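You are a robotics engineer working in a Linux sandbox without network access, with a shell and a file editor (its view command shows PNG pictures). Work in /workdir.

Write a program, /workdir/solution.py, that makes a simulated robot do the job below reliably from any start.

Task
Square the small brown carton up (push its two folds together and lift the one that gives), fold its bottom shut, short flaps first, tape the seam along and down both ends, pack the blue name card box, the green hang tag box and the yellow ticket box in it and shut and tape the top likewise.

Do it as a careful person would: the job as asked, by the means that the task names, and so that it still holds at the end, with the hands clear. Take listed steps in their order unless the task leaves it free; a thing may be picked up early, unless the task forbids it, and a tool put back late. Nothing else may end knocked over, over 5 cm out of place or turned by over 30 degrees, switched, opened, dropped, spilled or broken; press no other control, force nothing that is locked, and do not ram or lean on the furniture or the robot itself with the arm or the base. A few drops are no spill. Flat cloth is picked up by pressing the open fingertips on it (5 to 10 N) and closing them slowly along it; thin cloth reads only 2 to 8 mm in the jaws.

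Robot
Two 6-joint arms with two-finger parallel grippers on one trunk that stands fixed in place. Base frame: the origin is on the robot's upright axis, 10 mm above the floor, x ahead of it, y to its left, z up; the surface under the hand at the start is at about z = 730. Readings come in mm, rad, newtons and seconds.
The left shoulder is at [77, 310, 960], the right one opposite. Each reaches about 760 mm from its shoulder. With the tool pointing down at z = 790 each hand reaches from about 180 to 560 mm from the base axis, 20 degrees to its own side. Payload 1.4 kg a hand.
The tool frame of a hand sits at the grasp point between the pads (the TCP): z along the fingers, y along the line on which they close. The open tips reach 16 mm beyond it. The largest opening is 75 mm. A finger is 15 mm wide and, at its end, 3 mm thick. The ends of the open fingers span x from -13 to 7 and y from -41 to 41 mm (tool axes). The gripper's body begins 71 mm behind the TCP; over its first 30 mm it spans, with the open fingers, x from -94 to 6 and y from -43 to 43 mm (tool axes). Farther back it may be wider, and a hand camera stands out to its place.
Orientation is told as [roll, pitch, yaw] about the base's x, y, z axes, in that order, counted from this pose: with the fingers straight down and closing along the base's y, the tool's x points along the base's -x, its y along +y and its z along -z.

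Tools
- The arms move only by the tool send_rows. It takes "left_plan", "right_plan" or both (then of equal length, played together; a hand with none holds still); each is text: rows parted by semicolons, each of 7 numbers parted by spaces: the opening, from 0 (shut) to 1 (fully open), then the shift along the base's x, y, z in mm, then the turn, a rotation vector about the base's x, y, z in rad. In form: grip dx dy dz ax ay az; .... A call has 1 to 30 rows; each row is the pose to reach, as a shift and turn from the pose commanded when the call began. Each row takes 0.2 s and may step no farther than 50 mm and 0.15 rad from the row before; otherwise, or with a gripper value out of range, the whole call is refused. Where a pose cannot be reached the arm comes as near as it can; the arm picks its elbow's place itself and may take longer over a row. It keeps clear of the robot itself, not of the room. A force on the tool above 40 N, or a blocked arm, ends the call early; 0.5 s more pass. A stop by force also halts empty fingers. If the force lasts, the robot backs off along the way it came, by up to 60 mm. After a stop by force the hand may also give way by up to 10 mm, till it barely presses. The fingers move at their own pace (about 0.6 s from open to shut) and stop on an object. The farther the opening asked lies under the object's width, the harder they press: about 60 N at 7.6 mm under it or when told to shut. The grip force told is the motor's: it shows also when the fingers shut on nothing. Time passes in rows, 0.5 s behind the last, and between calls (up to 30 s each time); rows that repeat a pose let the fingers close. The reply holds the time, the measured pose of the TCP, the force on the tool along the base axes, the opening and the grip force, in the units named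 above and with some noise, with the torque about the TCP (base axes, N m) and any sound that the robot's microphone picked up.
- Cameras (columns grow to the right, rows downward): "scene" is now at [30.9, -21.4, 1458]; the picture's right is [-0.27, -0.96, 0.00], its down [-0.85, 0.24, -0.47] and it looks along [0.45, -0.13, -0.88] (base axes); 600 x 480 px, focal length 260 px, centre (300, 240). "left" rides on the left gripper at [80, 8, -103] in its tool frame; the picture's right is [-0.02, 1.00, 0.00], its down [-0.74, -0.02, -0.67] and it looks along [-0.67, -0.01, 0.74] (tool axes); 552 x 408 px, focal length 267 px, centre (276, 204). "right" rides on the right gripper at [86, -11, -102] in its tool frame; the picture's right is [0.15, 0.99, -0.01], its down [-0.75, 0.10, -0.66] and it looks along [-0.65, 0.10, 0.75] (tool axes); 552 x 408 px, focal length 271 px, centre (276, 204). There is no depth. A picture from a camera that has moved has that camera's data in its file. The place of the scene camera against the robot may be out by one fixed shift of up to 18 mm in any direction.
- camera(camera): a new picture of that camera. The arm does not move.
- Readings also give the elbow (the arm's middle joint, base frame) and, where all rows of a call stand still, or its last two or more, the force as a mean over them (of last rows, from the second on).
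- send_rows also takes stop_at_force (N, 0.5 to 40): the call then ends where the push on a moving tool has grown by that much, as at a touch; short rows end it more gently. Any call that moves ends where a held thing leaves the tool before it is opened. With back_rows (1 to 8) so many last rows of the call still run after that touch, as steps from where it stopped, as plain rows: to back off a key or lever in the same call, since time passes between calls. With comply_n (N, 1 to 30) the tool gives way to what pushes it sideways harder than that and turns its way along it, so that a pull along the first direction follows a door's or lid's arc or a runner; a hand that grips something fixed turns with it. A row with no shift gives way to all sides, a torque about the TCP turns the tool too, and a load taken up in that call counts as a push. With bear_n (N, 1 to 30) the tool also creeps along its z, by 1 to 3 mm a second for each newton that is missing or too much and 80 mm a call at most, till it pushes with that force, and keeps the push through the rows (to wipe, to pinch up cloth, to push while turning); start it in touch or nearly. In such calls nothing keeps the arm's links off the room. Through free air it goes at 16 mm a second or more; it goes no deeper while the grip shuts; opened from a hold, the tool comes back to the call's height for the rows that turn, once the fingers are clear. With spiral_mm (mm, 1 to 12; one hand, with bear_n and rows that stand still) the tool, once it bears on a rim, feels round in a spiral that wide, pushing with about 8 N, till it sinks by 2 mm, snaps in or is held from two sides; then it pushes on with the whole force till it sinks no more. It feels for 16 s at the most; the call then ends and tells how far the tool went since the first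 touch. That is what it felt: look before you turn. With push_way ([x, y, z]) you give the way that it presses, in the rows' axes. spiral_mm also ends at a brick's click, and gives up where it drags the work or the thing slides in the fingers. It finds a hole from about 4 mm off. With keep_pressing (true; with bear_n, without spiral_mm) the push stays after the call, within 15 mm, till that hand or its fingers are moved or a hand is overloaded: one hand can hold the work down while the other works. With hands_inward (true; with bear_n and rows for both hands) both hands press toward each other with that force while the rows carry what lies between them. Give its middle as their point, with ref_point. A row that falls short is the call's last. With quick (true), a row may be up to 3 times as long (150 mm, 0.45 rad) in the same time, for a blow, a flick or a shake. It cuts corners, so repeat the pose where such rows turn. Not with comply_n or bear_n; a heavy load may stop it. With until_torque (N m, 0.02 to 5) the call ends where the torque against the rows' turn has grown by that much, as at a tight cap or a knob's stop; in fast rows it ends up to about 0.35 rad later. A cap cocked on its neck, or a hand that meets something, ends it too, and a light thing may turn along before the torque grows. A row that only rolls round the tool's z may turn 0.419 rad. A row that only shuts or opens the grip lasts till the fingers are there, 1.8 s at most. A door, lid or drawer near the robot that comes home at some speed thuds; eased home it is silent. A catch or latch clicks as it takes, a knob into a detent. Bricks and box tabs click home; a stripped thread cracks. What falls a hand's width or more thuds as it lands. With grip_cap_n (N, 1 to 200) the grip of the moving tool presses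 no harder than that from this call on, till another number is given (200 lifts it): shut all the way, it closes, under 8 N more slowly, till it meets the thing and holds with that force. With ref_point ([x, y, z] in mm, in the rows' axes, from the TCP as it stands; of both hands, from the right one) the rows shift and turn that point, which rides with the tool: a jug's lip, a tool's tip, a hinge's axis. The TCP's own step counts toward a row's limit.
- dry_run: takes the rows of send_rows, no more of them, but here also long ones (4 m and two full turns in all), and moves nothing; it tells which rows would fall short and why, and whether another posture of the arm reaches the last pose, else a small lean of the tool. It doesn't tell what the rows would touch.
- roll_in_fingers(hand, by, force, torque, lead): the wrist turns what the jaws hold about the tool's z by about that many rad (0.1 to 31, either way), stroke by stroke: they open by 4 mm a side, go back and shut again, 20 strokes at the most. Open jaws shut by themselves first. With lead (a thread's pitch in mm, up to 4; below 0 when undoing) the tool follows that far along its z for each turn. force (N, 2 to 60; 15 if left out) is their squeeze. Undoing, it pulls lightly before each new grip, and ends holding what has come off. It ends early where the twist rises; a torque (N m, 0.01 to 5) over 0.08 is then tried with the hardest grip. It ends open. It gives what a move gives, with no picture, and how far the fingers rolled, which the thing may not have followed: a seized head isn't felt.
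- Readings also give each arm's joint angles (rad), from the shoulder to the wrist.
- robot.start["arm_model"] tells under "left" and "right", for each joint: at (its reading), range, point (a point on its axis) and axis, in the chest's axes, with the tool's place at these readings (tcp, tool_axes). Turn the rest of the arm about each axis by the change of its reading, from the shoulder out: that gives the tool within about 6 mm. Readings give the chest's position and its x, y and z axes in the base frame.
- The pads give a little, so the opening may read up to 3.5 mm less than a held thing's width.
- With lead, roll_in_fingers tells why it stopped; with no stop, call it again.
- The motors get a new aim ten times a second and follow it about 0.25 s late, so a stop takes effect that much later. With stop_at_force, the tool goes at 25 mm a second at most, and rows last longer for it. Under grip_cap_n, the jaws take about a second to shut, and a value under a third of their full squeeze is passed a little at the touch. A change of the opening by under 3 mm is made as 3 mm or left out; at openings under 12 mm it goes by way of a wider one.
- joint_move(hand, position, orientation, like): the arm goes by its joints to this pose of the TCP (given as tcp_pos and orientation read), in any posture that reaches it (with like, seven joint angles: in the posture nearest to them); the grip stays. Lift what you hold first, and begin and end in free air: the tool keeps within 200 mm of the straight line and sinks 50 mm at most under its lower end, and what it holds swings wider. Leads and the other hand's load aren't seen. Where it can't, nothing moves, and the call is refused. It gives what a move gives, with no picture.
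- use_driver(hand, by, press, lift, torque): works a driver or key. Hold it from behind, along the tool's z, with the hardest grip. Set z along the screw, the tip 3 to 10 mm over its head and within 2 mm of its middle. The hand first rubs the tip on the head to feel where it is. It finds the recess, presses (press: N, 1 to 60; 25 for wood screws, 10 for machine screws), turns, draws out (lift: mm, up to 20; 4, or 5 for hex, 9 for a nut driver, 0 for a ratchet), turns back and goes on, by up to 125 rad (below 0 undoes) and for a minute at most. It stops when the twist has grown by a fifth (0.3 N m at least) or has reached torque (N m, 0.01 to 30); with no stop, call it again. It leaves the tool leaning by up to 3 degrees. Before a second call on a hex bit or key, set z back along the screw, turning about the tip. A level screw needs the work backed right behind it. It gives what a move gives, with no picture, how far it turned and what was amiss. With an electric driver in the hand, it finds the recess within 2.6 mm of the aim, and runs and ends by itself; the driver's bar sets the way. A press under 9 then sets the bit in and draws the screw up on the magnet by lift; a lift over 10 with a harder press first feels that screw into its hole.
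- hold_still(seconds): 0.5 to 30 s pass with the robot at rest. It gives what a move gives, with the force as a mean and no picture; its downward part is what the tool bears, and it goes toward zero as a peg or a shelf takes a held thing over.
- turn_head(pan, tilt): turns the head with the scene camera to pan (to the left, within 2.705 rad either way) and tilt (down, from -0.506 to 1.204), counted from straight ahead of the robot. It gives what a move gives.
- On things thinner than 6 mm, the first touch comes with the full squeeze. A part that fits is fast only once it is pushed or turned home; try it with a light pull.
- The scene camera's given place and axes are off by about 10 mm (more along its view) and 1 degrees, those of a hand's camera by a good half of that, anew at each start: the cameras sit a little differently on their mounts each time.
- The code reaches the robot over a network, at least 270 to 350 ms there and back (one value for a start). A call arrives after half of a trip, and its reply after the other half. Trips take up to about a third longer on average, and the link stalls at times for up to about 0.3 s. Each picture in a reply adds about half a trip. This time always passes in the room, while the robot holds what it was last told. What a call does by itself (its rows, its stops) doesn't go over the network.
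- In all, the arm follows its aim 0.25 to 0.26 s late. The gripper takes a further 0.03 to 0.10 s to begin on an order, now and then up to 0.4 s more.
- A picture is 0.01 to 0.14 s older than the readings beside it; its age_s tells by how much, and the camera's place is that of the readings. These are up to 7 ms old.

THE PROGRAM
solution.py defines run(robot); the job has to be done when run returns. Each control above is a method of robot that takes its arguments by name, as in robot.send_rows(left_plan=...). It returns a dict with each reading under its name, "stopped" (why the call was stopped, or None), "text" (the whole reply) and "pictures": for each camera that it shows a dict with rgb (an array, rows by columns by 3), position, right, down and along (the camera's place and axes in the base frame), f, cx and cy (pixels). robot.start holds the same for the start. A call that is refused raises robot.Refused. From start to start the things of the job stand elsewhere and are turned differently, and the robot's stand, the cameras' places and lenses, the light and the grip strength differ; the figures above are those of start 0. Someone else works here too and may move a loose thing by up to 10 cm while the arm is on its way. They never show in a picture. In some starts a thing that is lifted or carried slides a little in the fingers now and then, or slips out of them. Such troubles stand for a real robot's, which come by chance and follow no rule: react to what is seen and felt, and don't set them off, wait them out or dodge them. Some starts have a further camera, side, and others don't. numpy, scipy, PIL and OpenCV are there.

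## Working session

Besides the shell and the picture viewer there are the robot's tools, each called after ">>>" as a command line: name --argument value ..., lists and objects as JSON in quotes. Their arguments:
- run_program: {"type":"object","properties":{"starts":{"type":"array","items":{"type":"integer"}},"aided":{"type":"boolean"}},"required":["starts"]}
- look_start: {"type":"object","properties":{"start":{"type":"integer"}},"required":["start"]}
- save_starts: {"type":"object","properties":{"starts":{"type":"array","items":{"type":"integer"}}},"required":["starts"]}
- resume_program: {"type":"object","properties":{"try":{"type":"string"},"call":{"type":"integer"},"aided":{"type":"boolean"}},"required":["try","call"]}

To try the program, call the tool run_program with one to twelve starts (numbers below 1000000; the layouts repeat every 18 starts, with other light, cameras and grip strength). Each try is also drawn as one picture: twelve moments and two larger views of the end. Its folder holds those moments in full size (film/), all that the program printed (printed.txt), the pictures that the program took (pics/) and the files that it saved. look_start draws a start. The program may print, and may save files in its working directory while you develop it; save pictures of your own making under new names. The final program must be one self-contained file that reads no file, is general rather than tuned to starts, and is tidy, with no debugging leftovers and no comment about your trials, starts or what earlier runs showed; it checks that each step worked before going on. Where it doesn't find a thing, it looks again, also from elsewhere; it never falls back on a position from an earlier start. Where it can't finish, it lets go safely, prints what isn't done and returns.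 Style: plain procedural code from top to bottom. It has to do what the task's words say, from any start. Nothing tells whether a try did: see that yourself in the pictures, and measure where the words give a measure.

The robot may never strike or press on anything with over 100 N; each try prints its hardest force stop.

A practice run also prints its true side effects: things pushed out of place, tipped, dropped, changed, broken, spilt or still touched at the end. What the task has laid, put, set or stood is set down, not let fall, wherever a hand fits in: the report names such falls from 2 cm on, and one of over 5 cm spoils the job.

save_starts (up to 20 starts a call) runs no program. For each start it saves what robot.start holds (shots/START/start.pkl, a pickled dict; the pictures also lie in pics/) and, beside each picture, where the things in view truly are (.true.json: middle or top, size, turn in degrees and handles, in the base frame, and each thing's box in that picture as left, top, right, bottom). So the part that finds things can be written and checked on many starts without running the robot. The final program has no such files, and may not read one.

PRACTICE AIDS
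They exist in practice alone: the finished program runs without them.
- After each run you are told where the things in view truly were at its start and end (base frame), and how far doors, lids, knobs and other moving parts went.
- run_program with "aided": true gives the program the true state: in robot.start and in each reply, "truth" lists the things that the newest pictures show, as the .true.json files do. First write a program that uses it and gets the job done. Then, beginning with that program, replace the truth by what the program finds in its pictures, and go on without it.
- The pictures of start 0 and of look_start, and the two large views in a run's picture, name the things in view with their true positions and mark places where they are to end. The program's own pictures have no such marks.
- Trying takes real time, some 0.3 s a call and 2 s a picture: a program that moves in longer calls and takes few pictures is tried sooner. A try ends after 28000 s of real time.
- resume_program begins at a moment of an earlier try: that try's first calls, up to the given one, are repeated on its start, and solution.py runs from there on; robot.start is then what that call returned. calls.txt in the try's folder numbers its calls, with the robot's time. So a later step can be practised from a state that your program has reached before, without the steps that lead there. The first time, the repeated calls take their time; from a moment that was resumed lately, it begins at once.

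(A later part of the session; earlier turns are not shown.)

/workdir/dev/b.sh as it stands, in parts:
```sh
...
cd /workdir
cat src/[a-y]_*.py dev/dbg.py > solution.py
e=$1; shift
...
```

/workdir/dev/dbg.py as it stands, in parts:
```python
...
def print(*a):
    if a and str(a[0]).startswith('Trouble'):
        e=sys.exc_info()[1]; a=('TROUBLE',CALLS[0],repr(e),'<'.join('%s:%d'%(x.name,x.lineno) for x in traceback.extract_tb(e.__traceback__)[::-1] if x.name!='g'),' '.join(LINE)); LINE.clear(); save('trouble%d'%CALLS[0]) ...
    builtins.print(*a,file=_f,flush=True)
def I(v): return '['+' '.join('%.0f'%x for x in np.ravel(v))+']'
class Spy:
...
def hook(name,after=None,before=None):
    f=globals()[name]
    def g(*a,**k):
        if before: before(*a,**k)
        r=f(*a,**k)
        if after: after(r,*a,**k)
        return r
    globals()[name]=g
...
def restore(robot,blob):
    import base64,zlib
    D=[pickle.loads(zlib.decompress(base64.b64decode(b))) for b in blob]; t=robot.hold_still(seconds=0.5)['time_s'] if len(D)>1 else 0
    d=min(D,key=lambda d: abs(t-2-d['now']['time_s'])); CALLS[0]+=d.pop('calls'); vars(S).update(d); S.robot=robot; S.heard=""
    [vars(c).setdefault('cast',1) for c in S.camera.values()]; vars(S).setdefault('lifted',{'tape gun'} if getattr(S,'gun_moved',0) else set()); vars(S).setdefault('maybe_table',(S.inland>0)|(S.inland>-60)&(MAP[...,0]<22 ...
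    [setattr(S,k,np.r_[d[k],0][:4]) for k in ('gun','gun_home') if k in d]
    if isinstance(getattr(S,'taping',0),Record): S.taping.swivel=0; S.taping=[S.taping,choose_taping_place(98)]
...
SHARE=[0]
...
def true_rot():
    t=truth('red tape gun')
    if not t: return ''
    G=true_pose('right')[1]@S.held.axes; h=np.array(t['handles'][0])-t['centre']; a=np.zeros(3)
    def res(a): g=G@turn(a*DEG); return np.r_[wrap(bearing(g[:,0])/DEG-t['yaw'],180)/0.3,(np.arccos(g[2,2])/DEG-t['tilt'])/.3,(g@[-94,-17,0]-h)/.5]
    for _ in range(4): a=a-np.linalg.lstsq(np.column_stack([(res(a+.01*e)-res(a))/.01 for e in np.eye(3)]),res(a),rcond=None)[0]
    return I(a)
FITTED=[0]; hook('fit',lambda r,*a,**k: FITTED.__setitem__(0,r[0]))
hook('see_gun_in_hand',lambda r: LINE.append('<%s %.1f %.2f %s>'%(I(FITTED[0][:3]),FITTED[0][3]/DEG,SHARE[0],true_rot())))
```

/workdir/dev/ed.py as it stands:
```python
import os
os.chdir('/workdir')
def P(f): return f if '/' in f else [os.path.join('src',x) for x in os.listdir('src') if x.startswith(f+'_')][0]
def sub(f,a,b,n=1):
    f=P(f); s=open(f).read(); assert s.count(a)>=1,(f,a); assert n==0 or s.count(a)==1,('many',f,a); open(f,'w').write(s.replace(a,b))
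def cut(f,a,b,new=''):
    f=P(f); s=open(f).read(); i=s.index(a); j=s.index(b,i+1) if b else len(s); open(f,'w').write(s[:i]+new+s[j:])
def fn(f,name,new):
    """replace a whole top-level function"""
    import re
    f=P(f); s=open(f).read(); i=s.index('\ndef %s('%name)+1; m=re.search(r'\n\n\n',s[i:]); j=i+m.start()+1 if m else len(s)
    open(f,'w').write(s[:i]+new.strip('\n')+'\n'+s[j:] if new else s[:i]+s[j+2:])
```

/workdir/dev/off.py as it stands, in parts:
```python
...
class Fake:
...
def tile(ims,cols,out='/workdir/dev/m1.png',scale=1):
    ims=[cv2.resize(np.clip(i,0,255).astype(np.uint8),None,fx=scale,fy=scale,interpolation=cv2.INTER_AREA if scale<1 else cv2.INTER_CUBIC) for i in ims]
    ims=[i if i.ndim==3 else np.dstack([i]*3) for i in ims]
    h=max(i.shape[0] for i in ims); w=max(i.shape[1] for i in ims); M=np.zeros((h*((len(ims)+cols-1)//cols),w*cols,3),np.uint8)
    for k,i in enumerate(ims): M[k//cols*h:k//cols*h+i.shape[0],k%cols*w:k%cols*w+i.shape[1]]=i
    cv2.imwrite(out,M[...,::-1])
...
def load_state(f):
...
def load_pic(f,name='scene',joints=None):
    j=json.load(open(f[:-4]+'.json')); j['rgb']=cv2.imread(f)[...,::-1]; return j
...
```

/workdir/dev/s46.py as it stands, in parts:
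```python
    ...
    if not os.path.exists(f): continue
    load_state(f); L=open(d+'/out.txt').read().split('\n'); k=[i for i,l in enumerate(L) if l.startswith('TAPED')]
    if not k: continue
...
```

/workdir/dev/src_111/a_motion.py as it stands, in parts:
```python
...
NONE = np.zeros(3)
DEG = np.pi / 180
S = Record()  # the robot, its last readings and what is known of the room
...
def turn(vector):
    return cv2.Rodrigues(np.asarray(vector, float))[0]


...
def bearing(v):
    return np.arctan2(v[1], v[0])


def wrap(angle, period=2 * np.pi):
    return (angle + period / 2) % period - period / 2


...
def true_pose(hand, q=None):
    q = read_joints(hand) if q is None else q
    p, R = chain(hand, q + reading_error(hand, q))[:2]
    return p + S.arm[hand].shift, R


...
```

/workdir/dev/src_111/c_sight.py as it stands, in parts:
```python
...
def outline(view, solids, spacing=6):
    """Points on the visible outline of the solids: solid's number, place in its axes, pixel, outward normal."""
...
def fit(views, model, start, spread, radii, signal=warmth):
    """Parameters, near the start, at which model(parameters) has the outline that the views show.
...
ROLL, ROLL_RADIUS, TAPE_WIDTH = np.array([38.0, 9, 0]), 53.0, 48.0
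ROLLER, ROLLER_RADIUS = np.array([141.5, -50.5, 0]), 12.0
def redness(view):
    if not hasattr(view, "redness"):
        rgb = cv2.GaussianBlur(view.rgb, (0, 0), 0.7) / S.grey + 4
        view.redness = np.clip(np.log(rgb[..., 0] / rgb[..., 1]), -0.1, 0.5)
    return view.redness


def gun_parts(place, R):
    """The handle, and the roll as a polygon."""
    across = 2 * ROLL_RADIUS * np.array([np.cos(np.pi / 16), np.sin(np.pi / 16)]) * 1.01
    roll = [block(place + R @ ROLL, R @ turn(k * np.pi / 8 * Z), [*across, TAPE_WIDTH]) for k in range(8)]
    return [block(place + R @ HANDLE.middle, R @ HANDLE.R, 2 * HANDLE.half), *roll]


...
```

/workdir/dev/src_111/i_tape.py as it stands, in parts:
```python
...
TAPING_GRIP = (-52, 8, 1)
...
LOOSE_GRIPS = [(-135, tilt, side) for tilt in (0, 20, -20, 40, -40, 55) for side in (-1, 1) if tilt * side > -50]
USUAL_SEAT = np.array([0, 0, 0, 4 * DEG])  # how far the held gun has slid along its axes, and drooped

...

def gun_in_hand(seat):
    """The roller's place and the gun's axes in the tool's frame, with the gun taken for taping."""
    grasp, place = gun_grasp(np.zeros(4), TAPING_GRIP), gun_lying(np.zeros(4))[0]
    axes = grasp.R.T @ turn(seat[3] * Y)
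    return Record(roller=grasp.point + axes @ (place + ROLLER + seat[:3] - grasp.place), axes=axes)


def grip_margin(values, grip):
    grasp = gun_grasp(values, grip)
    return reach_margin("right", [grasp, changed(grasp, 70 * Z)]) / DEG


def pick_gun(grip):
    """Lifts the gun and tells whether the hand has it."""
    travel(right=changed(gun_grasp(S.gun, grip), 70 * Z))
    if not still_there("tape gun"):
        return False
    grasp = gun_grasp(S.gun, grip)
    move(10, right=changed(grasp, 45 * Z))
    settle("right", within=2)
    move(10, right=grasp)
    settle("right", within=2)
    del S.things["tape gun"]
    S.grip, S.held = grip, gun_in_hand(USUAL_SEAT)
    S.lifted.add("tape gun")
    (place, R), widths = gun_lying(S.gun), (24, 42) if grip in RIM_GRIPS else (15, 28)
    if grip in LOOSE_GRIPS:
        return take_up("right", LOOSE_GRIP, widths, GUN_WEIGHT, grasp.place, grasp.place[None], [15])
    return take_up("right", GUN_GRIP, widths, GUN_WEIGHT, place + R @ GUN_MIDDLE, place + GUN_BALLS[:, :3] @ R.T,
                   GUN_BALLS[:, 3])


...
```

```bash
cd /workdir; cat dev/off.py | head -40; cat > dev/s47.py <<'P'
exec(open('/workdir/dev/off.py').read())
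import glob
def true_seat(d):
    t=d['truth']; p,R=d['pose']; held=gun_in_hand(np.zeros(4)); G=R@held.axes
    h=np.array(t['handles'][0])-t['centre']; a=np.zeros(3)
    def res(a): g=G@turn(a*DEG); return np.r_[wrap(bearing(g[:,0])/DEG-t['yaw'],180)/0.3,(np.arccos(np.clip(g[2,2],-1,1))/DEG-t['tilt'])/.3,(g@[-94,-17,0]-h)/.5]
    for _ in range(4): a=a-np.linalg.lstsq(np.column_stack([(res(a+.01*e)-res(a))/.01 for e in np.eye(3)]),res(a),rcond=None)[0]
    return a,(np.array(t['handles'][0])-(p+R@(held.roller-held.axes@(ROLLER-[-94,-17,0]))))@G
def seen(d,start,spread):
    p,R=d['pose']
    def model(seat):
        held=gun_in_hand(seat); return gun_parts(p+R@(held.roller-held.axes@ROLLER),R@held.axes)
    return fit([d['view']],model,start,spread,(40,25,12,6,3),redness),model
if __name__=='__main__':
  ims=[]
  for f in sorted(glob.glob('runs/114_*')):
    load_state(f+'/state_end.pkl'); print(f)
    for d in pickle.load(open(f+'/data.pkl','rb')):
        (s,sh),model=seen(d,np.zeros(4),[8,2,1.2,6*DEG]); a,x=true_seat(d)
        print('  %-7s'%d['tag'],s[:3].round(1),'%.1f %.2f'%(s[3]/DEG,sh),' true',a.round(1),x.round(1))
P
python3 dev/s47.py
```

```text
"""offline helper: loads src parts into one namespace"""
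import glob,pickle,json,sys
for f in sorted(glob.glob('/workdir/src/[a-y]_*.py')): exec(compile(open(f).read(),f,'exec'))
np.set_printoptions(precision=2,suppress=True,linewidth=200)
class Fake:
    def __init__(s,st): s.start=st
    def camera(s,camera): return s.start
def load_start(i):
    st=pickle.load(open(f'/workdir/shots/{i}/start.pkl','rb')); wake(Fake(st)); learn_cameras(); S.table=740; S.things={}
    T={}
    for f in glob.glob(f'/workdir/shots/{i}/pics/*.true.json'):
        for t in json.load(open(f))['things']: T[t['name']]=t
    return T
def tile(ims,cols,out='/workdir/dev/m1.png',scale=1):
    ims=[cv2.resize(np.clip(i,0,255).astype(np.uint8),None,fx=scale,fy=scale,interpolation=cv2.INTER_AREA if scale<1 else cv2.INTER_CUBIC) for i in ims]
    ims=[i if i.ndim==3 else np.dstack([i]*3) for i in ims]
    h=max(i.shape[0] for i in ims); w=max(i.shape[1] for i in ims); M=np.zeros((h*((len(ims)+cols-1)//cols),w*cols,3),np.uint8)
    for k,i in enumerate(ims): M[k//cols*h:k//cols*h+i.shape[0],k%cols*w:k%cols*w+i.shape[1]]=i
    cv2.imwrite(out,M[...,::-1])
def draw(im,v,solids,col=(255,0,0),k=1):
    for s in solids:
        cv2.polylines(im,[cv2.convexHull(np.round(((project(v,corners(s))+0.5)*k-0.5)*16).astype(np.int32))],True,col,1,cv2.LINE_AA,4)
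def load_views(d):
    load_start(0); V,T,S.camera=pickle.load(open(d+'/views.pkl','rb'))
    for _,v in V: v.rgb=v.rgb.astype(np.float32)
    return V,T
def load_state(f):
    load_start(0); d=pickle.load(open(f,'rb')); d.pop('calls'); vars(S).update(d)
    vars(S).setdefault('lifted',set())
    for k in ('gun','gun_home'):
        if k in d: setattr(S,k,np.r_[d[k],0][:4])
    if 'inland' in d and 'maybe_table' not in d: S.maybe_table=(S.inland>0)|(S.inland>-60)&(MAP[...,0]<225)
    for c in S.camera.values(): vars(c).setdefault('cast',1)
    for a in S.arm.values(): a.carried=np.reshape(a.carried,(-1,4))
    if hasattr(S,'carton'): vars(S.carton).setdefault('taped',())
    if hasattr(getattr(S,'carton',0),'turns'): S.carton.stance=turn((1-S.carton.turns)*np.pi/2*X); del S.carton.turns
def load_pic(f,name='scene',joints=None):
    j=json.load(open(f[:-4]+'.json')); j['rgb']=cv2.imread(f)[...,::-1]; return j
def view_of(f,name='scene'):
    p=load_pic(f); S.robot=Fake({'pictures':{name:p}}); v=look(name); v.arms=[np.zeros((1,4))]; return v
runs/114_start127
  open    [ 0.8  0.5 -0.1] 0.3 0.44  true [0.  0.1 0.1] [10.2 -1.9  0.6]
  shut    [1.2 0.2 0.1] -0.7 0.63  true [-0.   0.  -0.3] [10.9 -1.8  2.4]
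  lifted  [1.3 0.4 0.1] -0.8 0.68  true [-0.4  0.  -0.2] [10.2 -1.4 -0. ]
  t-183   [1.1 0.1 0.1] -0.4 0.55  true [-2.1  0.9  0.5] [-0.  -0.2 -1.3]
  t-90    [ 1.3 -0.   0. ] -0.6 0.57  true [-0.4  0.7  0.8] [ 4.   0.6 -0.3]
  t158    [ 4.2 -0.3 -0.1] -0.4 0.62  true [-0.   1.2  0.7] [ 9.8 -1.7 -3.4]
  open    [ 1.2  1.7 -0.2] 0.1 0.54  true [ 0.3  0.2 -0.1] [ 9.9 -1.   0.8]
  shut    [1.3 0.3 0.1] -0.0 0.62  true [ 0.1  0.1 -0.2] [11.3 -2.1  1.2]
  lifted  [1.6 0.3 0.1] -0.1 0.56  true [ 0.6  0.3 -0. ] [ 8.9 -1.   0.4]
  t-183   [1.5 0.1 0.1] 0.4 0.50  true [0.4 0.8 1. ] [ 1.1 -0.  -3.6]
  t-90    [ 7.5 -0.2 -0. ] 1.5 0.58  true [-0.3  1.7 -0.2] [10.7  1.2 -0.6]
  t158    [ 6.9 -0.1 -0. ] 1.7 0.55  true [-0.2  2.3  0.2] [13.6 -0.9 -3.6]
runs/114_start135
  open    [ 1.5  0.6 -0.1] -2.1 0.56  true [-0.3 -0.2  0.9] [ 2.3 -3.8 -2.7]
  shut    [1.8 1.  0.1] -2.0 0.58  true [-0.1 -0.3  1.3] [ 3.5 -4.5 -1.6]
  lifted  [2.  1.  0.1] -2.2 0.58  true [ 0.4 -0.2  1.2] [ 1.8 -4.2 -2.9]
  t-183   [2.  0.9 0.1] -1.9 0.53  true [-2.9  0.5  1.7] [ 4.2 -6.6  4.7]
  t-90    [1.8 1.  0.1] -1.6 0.50  true [1.  0.4 2. ] [ 5.  -4.9  6.8]
  t158    [1.4 1.  0.1] -1.8 0.53  true [-0.2  1.   2. ] [ 3.4 -4.2  6.4]
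  open    [ 1.5  0.7 -0.3] -1.2 0.62  true [-0.2  0.   1.2] [ 4.5 -3.5 -4. ]
  shut    [1.3 0.3 0.1] -2.1 0.61  true [-0.4  0.1  0.8] [ 3.9 -3.2 -0.9]
  lifted  [1.5 0.4 0.1] -2.0 0.63  true [ 0.3 -0.4  0.8] [ 2.9 -3.2 -2.1]
  t-183   [1.6 0.4 0.1] -1.9 0.45  true [0.3 0.6 1.8] [ 2.6 -7.   5.5]
  t-90    [1.  0.6 0.1] -1.6 0.55  true [-1.   0.6  1.5] [ 3.8 -4.5  7.3]
  t158    [1.  0.5 0. ] -1.9 0.73  true [0.3 1.1 2. ] [ 2.5 -4.3  7.4]
runs/114_start147
  open    [ 2.7 -1.8  0. ] -2.5 0.39  true [0.1 0.1 0. ] [-1.9  9.5 -5.4]
  shut    [ 1.4 -0.1  0. ] -1.0 0.61  true [0.1 0.1 0.1] [-1.9 10.9 -4.8]
  lifted  [ 1.5 -0.1  0.1] -1.1 0.52  true [-0.2  0.3  0.8] [-0.1  9.6 -4.5]
  t-183   [ 1.4  0.1 -0. ] -0.8 0.43  true [-1.1 -0.1  0.5] [  8.    4.9 -11.1]
  t-90    [1.5 0.  0.1] -1.0 0.31  true [-1.  -0.4  0.7] [10.5  5.9 -9.7]
  t158    [ 2.5 -0.3 -0.1] -2.7 0.44  true [0.2 0.3 1.3] [ 12.1   1.4 -10.2]
  open    [ 2.  -2.  -0.2] -3.9 0.28  true [-0.2  0.   0. ] [-0.9  8.9 -4.6]
  shut    [ 0.3 -0.2 -0. ] -2.0 0.39  true [ 0.2 -0.5  0.2] [-1.  10.4 -3.5]
  lifted  [ 1.  -0.3  0.1] -2.8 0.45  true [-0.1  0.3  0.1] [-0.5  9.5 -3.9]
  t-183   [ 0.4 -0.   0. ] -1.9 0.40  true [-0.8 -0.   0.8] [  5.9   5.4 -10.4]
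  t-90    [ 0.4  0.2 -0. ] -1.8 0.37  true [-1.  -0.3  0.8] [ 9.1  6.  -7.8]
  t158    [ 0.6 -0.   0. ] -2.6 0.44  true [-0.6  0.5  0.7] [11.3  0.8 -9.2]
runs/114_start148
  open    [2.  0.4 0.1] -3.5 0.44  true [ 0.1 -0.1  0.9] [ 4.6  5.6 -1.1]
  shut    [1.4 1.2 0.1] -2.5 0.51  true [ 0.  -0.   0.4] [ 4.5  7.  -0.3]
  lifted  [1.5 1.  0.1] -2.7 0.49  true [-0.1  0.1  0.5] [ 4.3  6.4 -0. ]
  t-183   [1.5 0.7 0.1] -2.1 0.44  true [-0.1  0.6 -0.3] [16.5 12.7 -0.2]
  t-90    [1.5 1.  0.1] -2.2 0.46  true [0.8 0.4 1.2] [  2.8 -11.   -2. ]
  t158    [1.  0.9 0. ] -2.1 0.52  true [-0.3  0.6  2.2] [  1.4 -10.5   1.9]
  open    [ 0.9 -0.9 -0.3] -3.3 0.62  true [-0.1  0.1 -0.1] [3.7 5.8 0. ]
  shut    [ 0.8 -0.   0.2] -3.6 0.52  true [-0.2  0.1 -0.6] [4.4 7.5 2.2]
  lifted  [0.6 0.3 0.1] -3.3 0.56  true [-0.4  0.1 -0.6] [3.2 7.4 1.9]
  t-183   [4.  0.4 0.1] -2.1 0.43  true [-1.4  1.9 -1. ] [19.8 12.6  3.5]
  t-90    [3.9 0.4 0.1] -2.1 0.49  true [-1.8  2.3  0.1] [  4.8 -10.2   2. ]
  t158    [10.9  0.1  0. ] -0.6 0.56  true [-0.3  4.5  1.8] [10.2 -8.4  7. ]
runs/114_start151
  open    [ 2.8 -0.3  0.5] -4.9 0.56  true [-0.3 -0.1  1.6] [10.9  1.7  6.4]
  shut    [2.3 1.3 0.1] -4.3 0.39  true [-0.4 -0.1  1.7] [12.5  2.1  8. ]
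  lifted  [2.6 0.7 0.1] -4.9 0.32  true [-0.5 -0.1  1.4] [10.3  3.3  7. ]
  t-183   [2.8 1.2 0.1] -4.1 0.56  true [0.4 0.5 1.9] [ -1.9 -10.   -1.9]
  t-90    [2.5 1.1 0.2] -3.9 0.56  true [0.2 0.4 1.7] [-0.1 -7.5  0.7]
  t158    [2.2 1.  0.2] -4.0 0.58  true [-0.3  1.1  1.8] [-0.9 -5.1  2.4]
  open    [11.9  1.7 -0.2] 6.7 0.25  true [ 0.2 -0.   1.5] [10.8  4.5  4.8]
  shut    [1.8 1.2 0.1] -4.4 0.32  true [-0.4 -0.1  1.5] [11.6  2.4  8. ]
  lifted  [10.3 -0.7 -0.1] 7.2 0.20  true [-0.   0.1  1.6] [9.5 3.1 7.3]
  t-183   [2.5 1.2 0.1] -4.3 0.61  true [0.2 0.5 1.8] [-1.2 -9.6 -1.7]
  t-90    [2.4 1.1 0.2] -4.2 0.53  true [-0.5  0.5  1.9] [-0.4 -7.1  0.7]
  t158    [1.9 1.2 0.2] -4.3 0.60  true [-0.1  1.1  2.1] [-1.5 -5.3  1.4]
```

```bash
cd /workdir; cat > dev/s48.py <<'P'
__name__='x'
exec(open('/workdir/dev/s47.py').read())
ims=[]
for f,ks in (('runs/114_start151',(1,8,10)),('runs/114_start147',(7,4,5))):
    load_state(f+'/state_end.pkl'); D=pickle.load(open(f+'/data.pkl','rb'))
    for k in ks:
        d=D[k]; (s,sh),model=seen(d,np.zeros(4),[8,2,1.2,6*DEG]); im=np.clip(d['view'].rgb,0,255).astype(np.uint8).copy()
        for p in outline(d['view'],model(s))[2]: cv2.circle(im,tuple(np.round(p).astype(int)),2,(0,255,0),-1)
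        for p in outline(d['view'],model(np.zeros(4)))[2]: cv2.circle(im,tuple(np.round(p).astype(int)),1,(0,0,255),-1)
        ims.append(im)
tile(ims,3)
P
python3 dev/s48.py; grep -n -A8 "^def redness" src/c_sight.py; grep -n "^ROLL\|^HANDLE\|TAPE_WIDTH =" src/c_sight.py
```

```text
479:def redness(view):
480-    if not hasattr(view, "redness"):
481-        rgb = cv2.GaussianBlur(view.rgb, (0, 0), 0.7) / S.grey + 4
482-        view.redness = np.clip(np.log(rgb[..., 0] / rgb[..., 1]), -0.1, 0.5)
483-    return view.redness
484-
485-
486-def gun_parts(place, R):
487-    """The handle, and the roll as a polygon."""
474:HANDLE = block([-89.5, -17, 0], np.eye(3), [124, 22, 28])
475:ROLL, ROLL_RADIUS, TAPE_WIDTH = np.array([38.0, 9, 0]), 53.0, 48.0
476:ROLLER, ROLLER_RADIUS = np.array([141.5, -50.5, 0]), 12.0
```

View /workdir/dev/m1.png

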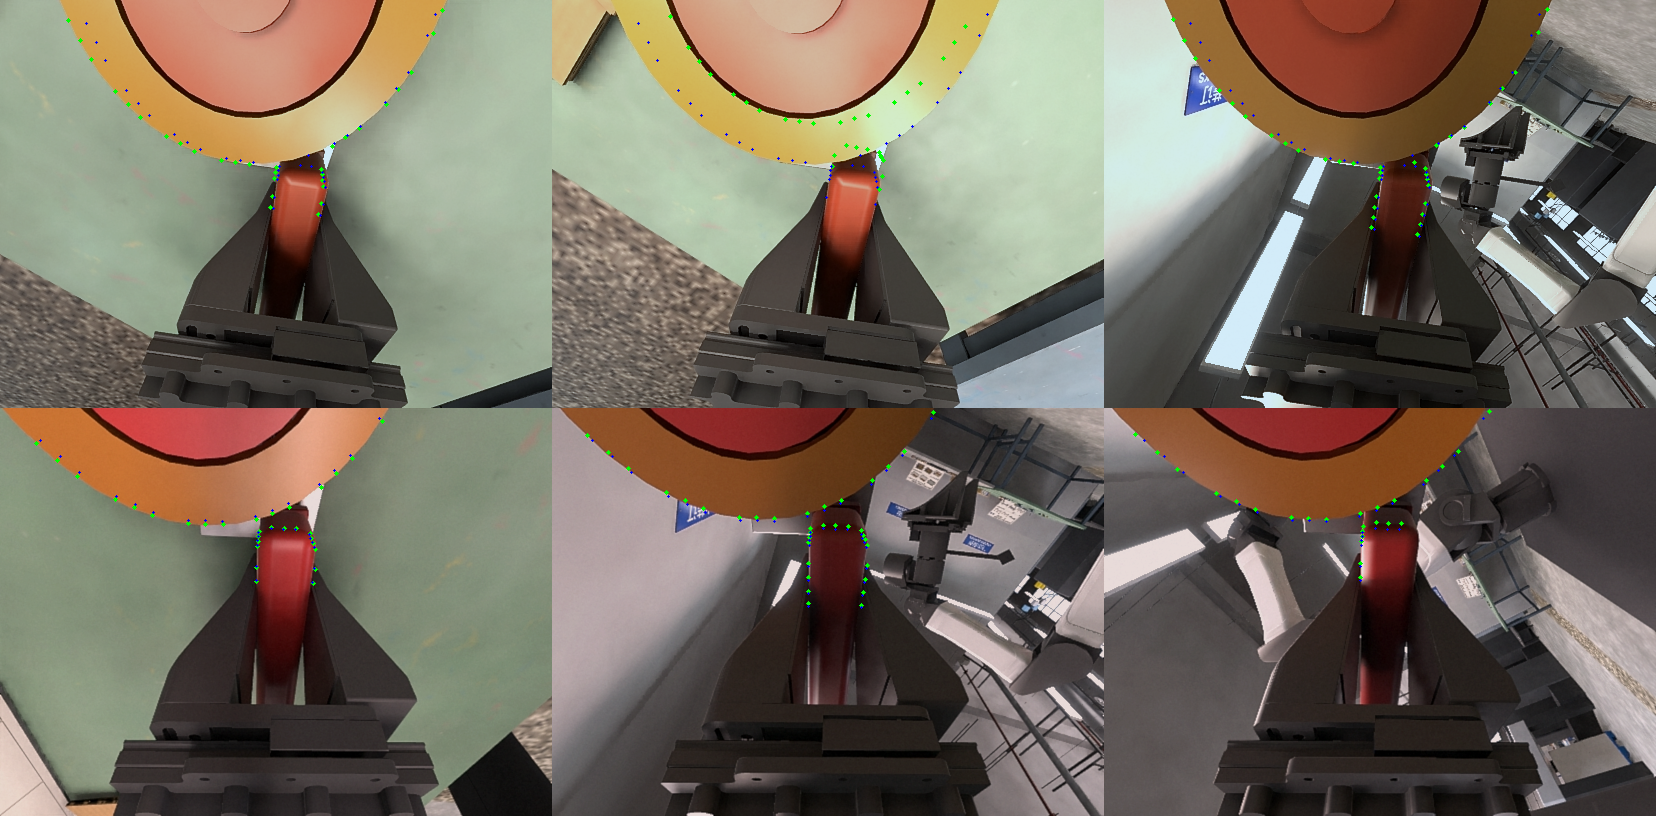

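```bash
cd /workdir; sed -n '/^def best_by_trial/,/^$/p' src/b_room.py; sed -n '/^def look(/,/^def viewpoints/p' src/b_room.py | head -60; sed -n 1,16p src/a_motion.py; cat > dev/s49.py <<'P'
__name__='x'
exec(open('/workdir/dev/s47.py').read())
from scipy import optimize
HUB_RADIUS=37.5
def seen2(view,pose):
    p,R=pose
    shade = np.log(cv2.GaussianBlur(view.rgb[..., 0], (0, 0), 0.8) + 8)
    lines, count = ndimage.label(ndimage.black_tophat(shade, 17) > 0.45)
    at_top=np.unique(lines[0])[1:]
    sizes=ndimage.sum(cv2.blur(redness(view),(15,15))>0.15,lines,at_top)
    rows,columns=np.nonzero(lines==at_top[np.argmax(sizes)])
    keep=rows>6; rows,columns=rows[keep],columns[keep]
    rays=np.c_[(columns-view.cx)/view.f,(rows-view.cy)/view.f,np.ones(len(rows))]@view.axes.T@R
    eye=(view.place-p)@R
    def misses(v):
        held=gun_in_hand(np.r_[v[:2],0,v[2]*DEG]); e=(eye-held.roller)@held.axes+ROLLER-ROLL-24*Z; d=rays@held.axes
        return np.linalg.norm(e-d*e[2]/d[:,2:],axis=1)-HUB_RADIUS
    r=optimize.least_squares(misses,np.zeros(3),loss='soft_l1')
    return r.x,np.std(r.fun),len(rows)
for f in sorted(glob.glob('runs/114_*')):
    load_state(f+'/state_end.pkl'); print(f)
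    for d in pickle.load(open(f+'/data.pkl','rb')):
        if d['tag']=='open': continue
        v=d['view']
        if not hasattr(v,'cx'): v.cx,v.cy=v.centre
        s,sd,n=seen2(v,d['pose']); a,x=true_seat(d)
        if d['tag']=='shut': s0=s; print('  ref',s.round(1),end='')
        print(' | %.1f %.1f t%.1f %.2f %d'%((s-s0)[0],(s-s0)[2],a[1],sd,n),end='\n' if d['tag']=='t158' else '')
P
python3 dev/s49.py
```

```text
def best_by_trial(score, low, high, tries=150):
    """Values within the bounds that score well."""
    chance, found = np.random.default_rng(0), []
    for values in sorted(chance.uniform(low, high, (tries, len(low))), key=score)[-3:]:
        best = score(values)
        for size in np.linspace(0.12, 0.01, tries):
            trial = np.clip(values + chance.normal(0, size * np.subtract(high, low)), low, high)
            best, values = max((best, values), (score(trial), trial), key=lambda pair: pair[0])
        found.append(values)
    return max(found, key=score)
def look(name):
    picture = S.robot.camera(camera=name)["pictures"][name]
    view = Record(name=name, rgb=np.float32(picture["rgb"] / S.camera[name].cast), f=picture["f"],
                  centre=np.array([picture["cx"], picture["cy"]]) - 0.5,
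                  told=(np.array(picture["position"], float), picture_axes(picture)),
                  joints=read_joints(name) if name in HANDS else None,
                  arms=[balls(h, read_joints(h) + S.arm[h].offset, S.now[h + "_width"]) for h in HANDS])
    return located(view)


def located(view):
    """Gives the view its camera's place and axes by the present calibration."""
    camera = S.camera[view.name]
    if view.name in HANDS:
        p, R = true_pose(view.name, view.joints)
        place, axes = p + R @ camera.place, R @ camera.axes
    else:
        place, axes = view.told
    view.place, view.axes = place + axes @ camera.error[:3], axes @ turn(camera.error[3:])
    return view


def project(view, points):
    d = (points - view.place) @ view.axes
    return view.centre + view.f * d[..., :2] / np.maximum(d[..., 2:], 1)


def sample(image, pixels):
    """Values of an image at a 2-D array of pixel positions."""
    return cv2.remap(image, np.ascontiguousarray(pixels, np.float32), None, cv2.INTER_LINEAR,
                     borderMode=cv2.BORDER_REPLICATE)


def viewpoints(hand, target, count, ranges=(270, 340), least_slope=42 * DEG, screens=()):
import re
from contextlib import suppress
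from functools import partial
from itertools import product
from types import SimpleNamespace as Record

import cv2
import numpy as np
from scipy import ndimage
from scipy.spatial.transform import Rotation

# Lengths are in mm, angles in rad and forces in N, in the robot's base frame.
HANDS = ("left", "right")
SIDE = {"left": 1, "right": -1}
X, Y, Z = np.eye(3)
NONE = np.zeros(3)
runs/114_start127
  ref [1.3 1.2 1.6] | 0.0 0.0 t0.0 0.52 1938 | -0.0 0.0 t0.0 0.52 1936 | 0.0 0.1 t0.9 0.52 1922 | 0.0 0.1 t0.7 0.51 1899 | 3.4 0.2 t1.2 0.53 1882
  ref [1.3 1.4 2.4] | 0.0 0.0 t0.1 0.52 1897 | 0.1 0.1 t0.3 0.52 1899 | 0.1 0.2 t0.8 0.52 1877 | 6.5 1.0 t1.7 0.51 1708 | 6.5 1.0 t2.3 0.52 1741
runs/114_start135
  ref [2.1 1.8 0.4] | 0.0 0.0 t-0.3 0.55 1837 | 0.0 0.0 t-0.2 0.55 1835 | 0.0 0.1 t0.5 0.56 1880 | 0.0 0.1 t0.4 0.56 1872 | 0.0 0.1 t1.0 0.57 1884
  ref [1.7 1.1 0.4] | 0.0 0.0 t0.1 0.55 1849 | 0.0 0.0 t-0.4 0.55 1843 | 0.0 0.1 t0.6 0.56 1882 | 0.0 0.0 t0.6 0.57 1894 | 0.0 0.1 t1.1 0.57 1906
runs/114_start147
  ref [ 2.4  0.3 -0.5] | 0.0 0.0 t0.1 0.52 1594 | -0.0 0.1 t0.3 0.52 1579 | -0.4 0.9 t-0.1 0.49 1494 | -0.2 0.5 t-0.4 0.51 1544 | -0.2 0.4 t0.3 0.51 1552
  ref [ 1.   0.5 -0.6] | 0.0 0.0 t-0.5 0.52 1707 | -0.0 0.1 t0.3 0.52 1701 | -0.3 0.7 t-0.0 0.50 1612 | -0.2 0.4 t-0.3 0.51 1656 | -0.1 0.3 t0.5 0.51 1668
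runs/114_start148
  ref [ 1.8  2.1 -0.2] | 0.0 0.0 t-0.0 0.52 2102 | -0.0 0.0 t0.1 0.52 2093 | 0.1 0.1 t0.6 0.52 2082 | 0.1 0.1 t0.4 0.51 2042 | 0.1 0.1 t0.6 0.52 2096
  ref [ 1.7  0.8 -1.5] | 0.0 0.0 t0.1 0.53 2193 | -0.1 0.3 t0.1 0.53 2176 | 2.8 1.6 t1.9 0.52 2026 | 2.8 1.6 t2.3 0.52 1998 | 10.3 3.0 t4.5 0.52 1797
runs/114_start151
  ref [ 3.5  2.  -2.3] | 0.0 0.0 t-0.1 0.55 2082 | 0.0 -0.0 t-0.1 0.55 2074 | 0.1 0.2 t0.5 0.54 2057 | 0.1 0.2 t0.4 0.55 2063 | 0.1 0.1 t1.1 0.56 2099
  ref [ 3.2  2.1 -2.4] | 0.0 0.0 t-0.1 0.54 2064 | 0.0 0.0 t0.1 0.53 2021 | 0.1 0.1 t0.5 0.54 2065 | 0.1 0.1 t0.5 0.55 2072 | 0.2 0.1 t1.1 0.56 2114
```

```bash
cd /workdir; python3 - <<'P'
exec(open('/workdir/dev/ed.py').read())
fn('i','see_gun_in_hand','''
def seen_seat():
    """How the gun seems to sit in the fingers, going by the dark gap between the roll and its hub."""
    view, (p, R) = look("right"), true_pose("right")
    lines = ndimage.label(ndimage.black_tophat(np.log(cv2.GaussianBlur(view.rgb[..., 0], (0, 0), 0.8) + 8), 17) > 0.45)[0]
    sizes = np.bincount(lines.ravel(), ((cv2.blur(redness(view), (15, 15)) > 0.15) & np.isin(lines, lines[0])).ravel())
    pixels = np.argwhere(lines[7:] == 1 + np.argmax(np.r_[sizes[1:], 300]))[:, ::-1] + [0, 7]
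    eye, rays = (view.place - p) @ R, np.c_[(pixels - view.centre) / view.f, np.ones(len(pixels))] @ view.axes.T @ R

    def misses(seat):
        held = gun_in_hand(seat)
        start, ways = (eye - held.roller) @ held.axes + ROLLER - ROLL - TAPE_WIDTH / 2 * Z, rays @ held.axes
        return np.linalg.norm(start - ways * start[2] / ways[:, 2:], axis=1) - HUB_RADIUS

    if len(pixels) > 500:
        found = optimize.least_squares(misses, NONE, loss="soft_l1")
        return found.x if found.fun.std() < 0.9 else None


def see_gun_in_hand():
    """The gun may slide and droop in the fingers: it is compared with how it looked when it was taken."""
    seat = seen_seat()
    if seat is not None and S.first_seat is not None:
        S.held = gun_in_hand(USUAL_SEAT + np.clip(seat - S.first_seat, [-25, 0, -3], [25, 0, 10]))
''')
sub('i','USUAL_SEAT = np.array([0, 0, 0, 4 * DEG])  # how far the held gun has slid along its axes, and drooped','USUAL_SEAT = np.array([0, 0, 0.8])  # how far the held gun has slid along and across, and by how many degrees it droops')
sub('i','turn(seat[3] * Y)','turn(seat[2] * DEG * Y)')
sub('i','ROLLER + seat[:3] - grasp.place','ROLLER + seat * [1, 1, 0] - grasp.place')
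sub('i','S.grip, S.held = grip, gun_in_hand(USUAL_SEAT)','S.grip, S.held, S.first_seat = grip, gun_in_hand(USUAL_SEAT), seen_seat() if grip == TAPING_GRIP else None')
sub('c','ROLL, ROLL_RADIUS, TAPE_WIDTH = np.array([38.0, 9, 0]), 53.0, 48.0','ROLL, ROLL_RADIUS, HUB_RADIUS, TAPE_WIDTH = np.array([38.0, 9, 0]), 53.0, 37.5, 48.0')
sub('a','from scipy import ndimage','from scipy import ndimage, optimize')
sub('dev/dbg.py',"FITTED=[0]; hook('fit',lambda r,*a,**k: FITTED.__setitem__(0,r[0]))","FITTED=[0]; hook('seen_seat',lambda r: FITTED.__setitem__(0,r))")
sub('dev/dbg.py',"'<%s %.1f %.2f %s>'%(I(FITTED[0][:3]),FITTED[0][3]/DEG,SHARE[0],true_rot())","'<%s %s>'%('NOSEAT' if FITTED[0] is None or S.first_seat is None else I(FITTED[0]-S.first_seat),true_rot())")
sub('dev/dbg.py',"vars(S).setdefault('grip',TAPING_GRIP);","vars(S).setdefault('grip',TAPING_GRIP); vars(S).setdefault('first_seat',None);")
P
cat > dev/s50.py <<'P'
exec(open('/workdir/dev/off.py').read())
_look,_tp=look,true_pose
for f in sorted(glob.glob('runs/114_*')):
    load_state(f+'/state_end.pkl'); o=[]
    for d in pickle.load(open(f+'/data.pkl','rb')):
        if d['tag'] in('open','shut'):
            look=lambda n:d['view']; true_pose=lambda h:d['pose']; o.append(seen_seat()); look,true_pose=_look,_tp
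    print(f,o[1]-o[0],o[3]-o[2])
import re
ims=[]
for f in sorted(glob.glob('runs/112_*')):
    load_state(f+'/state_held7.pkl'); o=[]
    for p in sorted(glob.glob(f+'/pics/*_right.png')):
        im=cv2.imread(p).astype(float); 
        if (im[:60,...,2]>1.3*im[:60,...,0]).mean()<0.5 or (im[190:260,270:320,2]>1.6*im[190:260,270:320,1]).mean()<0.3: continue
        j=load_pic(p); S.robot=Fake({'pictures':{'right':j}}); s=seen_seat(); o.append('None' if s is None else '%.1f/%.1f'%(s[0],s[2]))
        if len(o)==1 or s is None: ims.append(j['rgb'][:260])
    print(f[-3:],*o)
tile(ims[:16],4,scale=.6)
P
python3 dev/s50.py
```

```text
runs/114_start127 [ 0.76 -0.47 -1.36] [ 0.21 -1.23 -0.29]
runs/114_start135 [ 0.34  0.13 -0.25] [ 0.51 -0.47 -1.42]
runs/114_start147 [ 0.13  1.84 -0.56] [ 0.52  2.29 -1.02]
runs/114_start148 [ 0.46 -0.5  -0.55] [ 0.52  0.91 -1.05]
runs/114_start151 [ 0.44  0.11 -0.74] [ 0.96 -1.66 -1.98]
144 None 2.7/2.2 7.8/-1.3 7.7/-1.2 68.8/-50.0 68.8/-50.0 2.1/1.1 2.1/1.0 2.0/1.1
145 None 1.0/1.7 0.9/1.7 0.9/1.7 None 0.6/1.1 0.5/1.2 0.6/1.1 None
146
147 1.9/0.1 2.1/-0.4 2.2/-0.5 4.2/-3.5 4.1/-3.6 4.3/-3.8
148 1.0/0.3 1.0/0.4 1.0/0.3 1.9/-1.1 2.0/-1.2 2.1/-1.2
149 1.7/0.3 1.9/0.2 2.0/0.1 2.3/0.3 2.5/0.2 2.9/-0.3 2.7/-0.2
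150 1.0/2.8 0.9/2.9 1.0/2.8 0.9/1.9 0.9/1.9 0.9/1.9
151 3.4/2.9 3.3/2.8 7.2/2.4 7.2/2.4 7.8/2.0 7.3/2.1 7.8/2.1 7.3/2.2 7.8/2.1 2.8/-2.0 2.7/-2.0 2.7/-2.0 3.4/-2.1 3.0/-2.2 3.5/-2.5 2.9/-2.6 8.7/-1.8 3.5/-2.7 3.7/-2.8 3.8/-2.8 9.8/-2.9 9.8/-3.0 10.2/-3.0
152 1.6/2.4 1.6/2.5 1.6/2.5 1.3/0.2 1.3/0.3 1.4/0.2
153 1.7/0.1 1.7/0.1 1.7/0.1 2.6/-0.7 2.7/-0.6 2.8/-0.6
154 -1.0/3.1 -0.9/3.1 -0.9/3.1 -0.1/2.4 0.0/2.4 0.1/2.3
155 1.9/0.3 1.8/0.3 1.9/0.2 1.5/0.6 1.5/0.6 1.6/0.5
```

View /workdir/dev/m1.png

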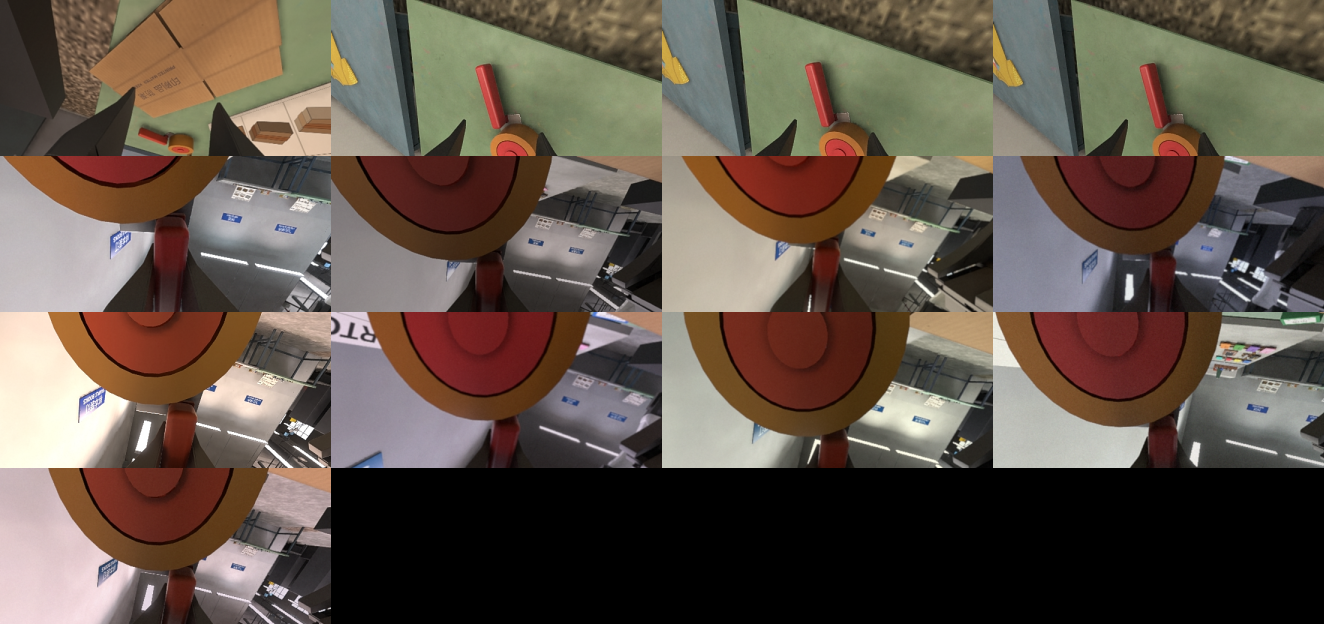

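```bash
cd /workdir; grep -oE "<\[[^>]*>" runs/112_start144/out.txt | tr '\n' ' '; echo; cat > dev/s51.py <<'P'
exec(open('/workdir/dev/off.py').read())
import re,inspect
src=open('/workdir/src/i_tape.py').read()
s=src[src.index('def gun_in_hand'):src.index('def grip_margin')].replace('seat * [1, 1, 0]','seat[[0,1,3]]')+src[src.index('def seen_seat'):src.index('def see_gun_in_hand')].replace('NONE','np.zeros(4)').replace('return found.x if','return np.r_[found.x,len(pixels)/100] if')
exec(s)
ims=[]
for f in sorted(glob.glob('runs/112_*')):
    load_state(f+'/state_held7.pkl'); o=[]; t=open(f+'/out.txt').read()
    tr=[float(b)+float(e.split()[1]) for a,b,c,e in re.findall(r'<\[([^\]]*)\] (\S+) (\S+) \[([^\]]*)\]>',t)]
    for p in sorted(glob.glob(f+'/pics/*_right.png')):
        j=load_pic(p)
        if j['along'][2]<0.1: continue
        S.robot=Fake({'pictures':{'right':j}}); s=seen_seat(); o.append(('None' if s is None else 'x%.1f z%.1f d%.1f n%d'%(s[0],s[3],s[2],s[4]))+' (%.1f)|'%(tr+[99])[min(len(o),len(tr))])
        if f[-3:] in('144','146'): ims.append(j['rgb'][:260])
    print(f[-3:],*o[:10])
tile(ims[:12],4,scale=.5)
P
python3 dev/s51.py
```

```text
<[2 -0 0] 1.3 0.50 [-1 3 1]> <[4 -1 0] 3.1 0.43 [1 1 2]> <[7 -1 -0] -1.8 0.34 [-0 6 2]> <[9 -1 0] 3.1 0.26 [0 1 1]> <[9 0 0] 2.6 0.34 [0 1 2]> <[-1 -1 0] 2.2 0.39 [1 -1 1]> <[1 0 0] -0.0 0.50 [0 1 2]> <[1 -0 0] -0.4 0.39 [-0 2 2]> 
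144 x2.7 z0.0 d2.2 n13 (4.3)| x7.9 z-0.2 d-1.5 n12 (4.1)| x7.9 z-0.4 d-1.5 n12 (4.2)| x44.5 z52.2 d-23.3 n7 (4.1)| x44.5 z52.2 d-23.3 n7 (3.6)| x1.2 z1.9 d2.8 n14 (1.2)| x1.3 z2.0 d2.8 n14 (1.0)| x1.2 z1.9 d2.9 n14 (1.6)|
145 x-0.2 z4.6 d4.8 n22 (0.9)| x-0.1 z4.3 d4.6 n22 (0.9)| x-0.1 z4.4 d4.6 n22 (1.0)| x-0.8 z5.7 d4.9 n22 (1.2)| x-0.8 z5.5 d4.9 n22 (1.4)| x-0.9 z5.8 d5.1 n23 (0.4)|
146 x0.3 z1.8 d1.9 n20 (-0.3)| x0.4 z1.8 d1.7 n20 (-0.4)| x0.4 z2.2 d1.9 n20 (-0.1)| x2.4 z-0.7 d6.1 n17 (4.2)| x2.5 z-1.2 d5.7 n17 (4.1)| x2.4 z-0.7 d6.0 n17 (4.0)|
147 x-0.9 z6.7 d5.8 n15 (0.2)| x-1.1 z7.3 d5.8 n15 (0.3)| x-0.9 z7.4 d5.8 n15 (0.8)| x-0.6 z11.2 d5.6 n16 (-0.4)| x-0.8 z11.3 d5.6 n16 (-0.2)| x-0.7 z11.6 d5.6 n16 (1.9)|
148 x0.3 z2.8 d2.2 n20 (0.6)| x0.4 z2.5 d2.0 n20 (0.7)| x0.3 z2.8 d2.2 n20 (0.7)| x0.5 z5.3 d2.5 n21 (0.9)| x0.5 z5.6 d2.6 n21 (1.0)| x0.5 z5.7 d2.7 n21 (1.0)|
149 x-0.2 z5.8 d4.6 n14 (1.0)| x-0.1 z6.0 d4.7 n14 (0.8)| x-0.3 z6.5 d5.0 n15 (1.7)| x0.4 z5.7 d4.6 n14 (0.5)| x0.6 z5.8 d4.6 n14 (0.6)| x0.3 z6.4 d5.0 n14 (0.5)| x0.6 z6.9 d4.9 n15 (0.6)| x0.5 z6.4 d4.6 n15 (0.5)|
150 x0.8 z0.6 d3.2 n15 (0.5)| x0.8 z0.4 d3.1 n15 (0.1)| x0.8 z0.8 d3.4 n15 (0.7)| x0.4 z1.8 d3.1 n15 (0.5)| x0.3 z2.0 d3.3 n15 (1.2)| x0.3 z2.2 d3.3 n15 (1.1)|
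151 x0.1 z9.1 d9.5 n17 (5.9)| x0.1 z9.1 d9.5 n17 (5.9)| x3.0 z10.9 d10.4 n17 (5.7)| x3.1 z10.8 d10.3 n17 (6.6)| x3.5 z11.0 d10.1 n17 (5.2)| x3.0 z10.9 d10.1 n17 (5.8)| x3.5 z11.2 d10.3 n17 (5.4)| x3.3 z10.5 d9.9 n17 (5.7)| x3.5 z11.2 d10.3 n17 (6.2)| x-1.3 z12.6 d6.8 n20 (1.0)|
152 x0.2 z6.2 d6.5 n17 (0.7)| x0.2 z5.9 d6.3 n17 (0.7)| x0.2 z6.3 d6.6 n17 (0.5)| x-0.7 z8.8 d6.0 n18 (0.9)| x-0.7 z8.7 d6.0 n18 (0.8)| x-0.7 z8.9 d6.1 n18 (-0.1)|
153 x1.2 z2.8 d1.9 n22 (1.3)| x1.1 z2.9 d2.0 n22 (1.2)| x1.2 z2.7 d1.8 n22 (1.2)| x1.9 z4.0 d1.9 n22 (0.8)| x1.9 z4.2 d2.0 n22 (0.6)| x1.9 z4.6 d2.2 n23 (1.6)|
154 x-0.5 z-2.1 d1.7 n21 (1.1)| x-0.5 z-2.2 d1.7 n21 (0.8)| x-0.4 z-2.3 d1.6 n21 (1.2)| x0.2 z-1.5 d1.4 n21 (0.9)| x0.3 z-1.5 d1.4 n21 (0.4)| x0.4 z-1.5 d1.3 n22 (1.5)|
155 x0.3 z5.4 d4.0 n19 (0.3)| x0.3 z5.1 d3.8 n19 (0.6)| x0.2 z5.7 d4.2 n19 (0.5)| x0.1 z4.8 d4.0 n19 (0.9)| x0.2 z4.4 d3.7 n19 (0.7)| x0.0 z5.1 d4.1 n19 (0.5)|
```

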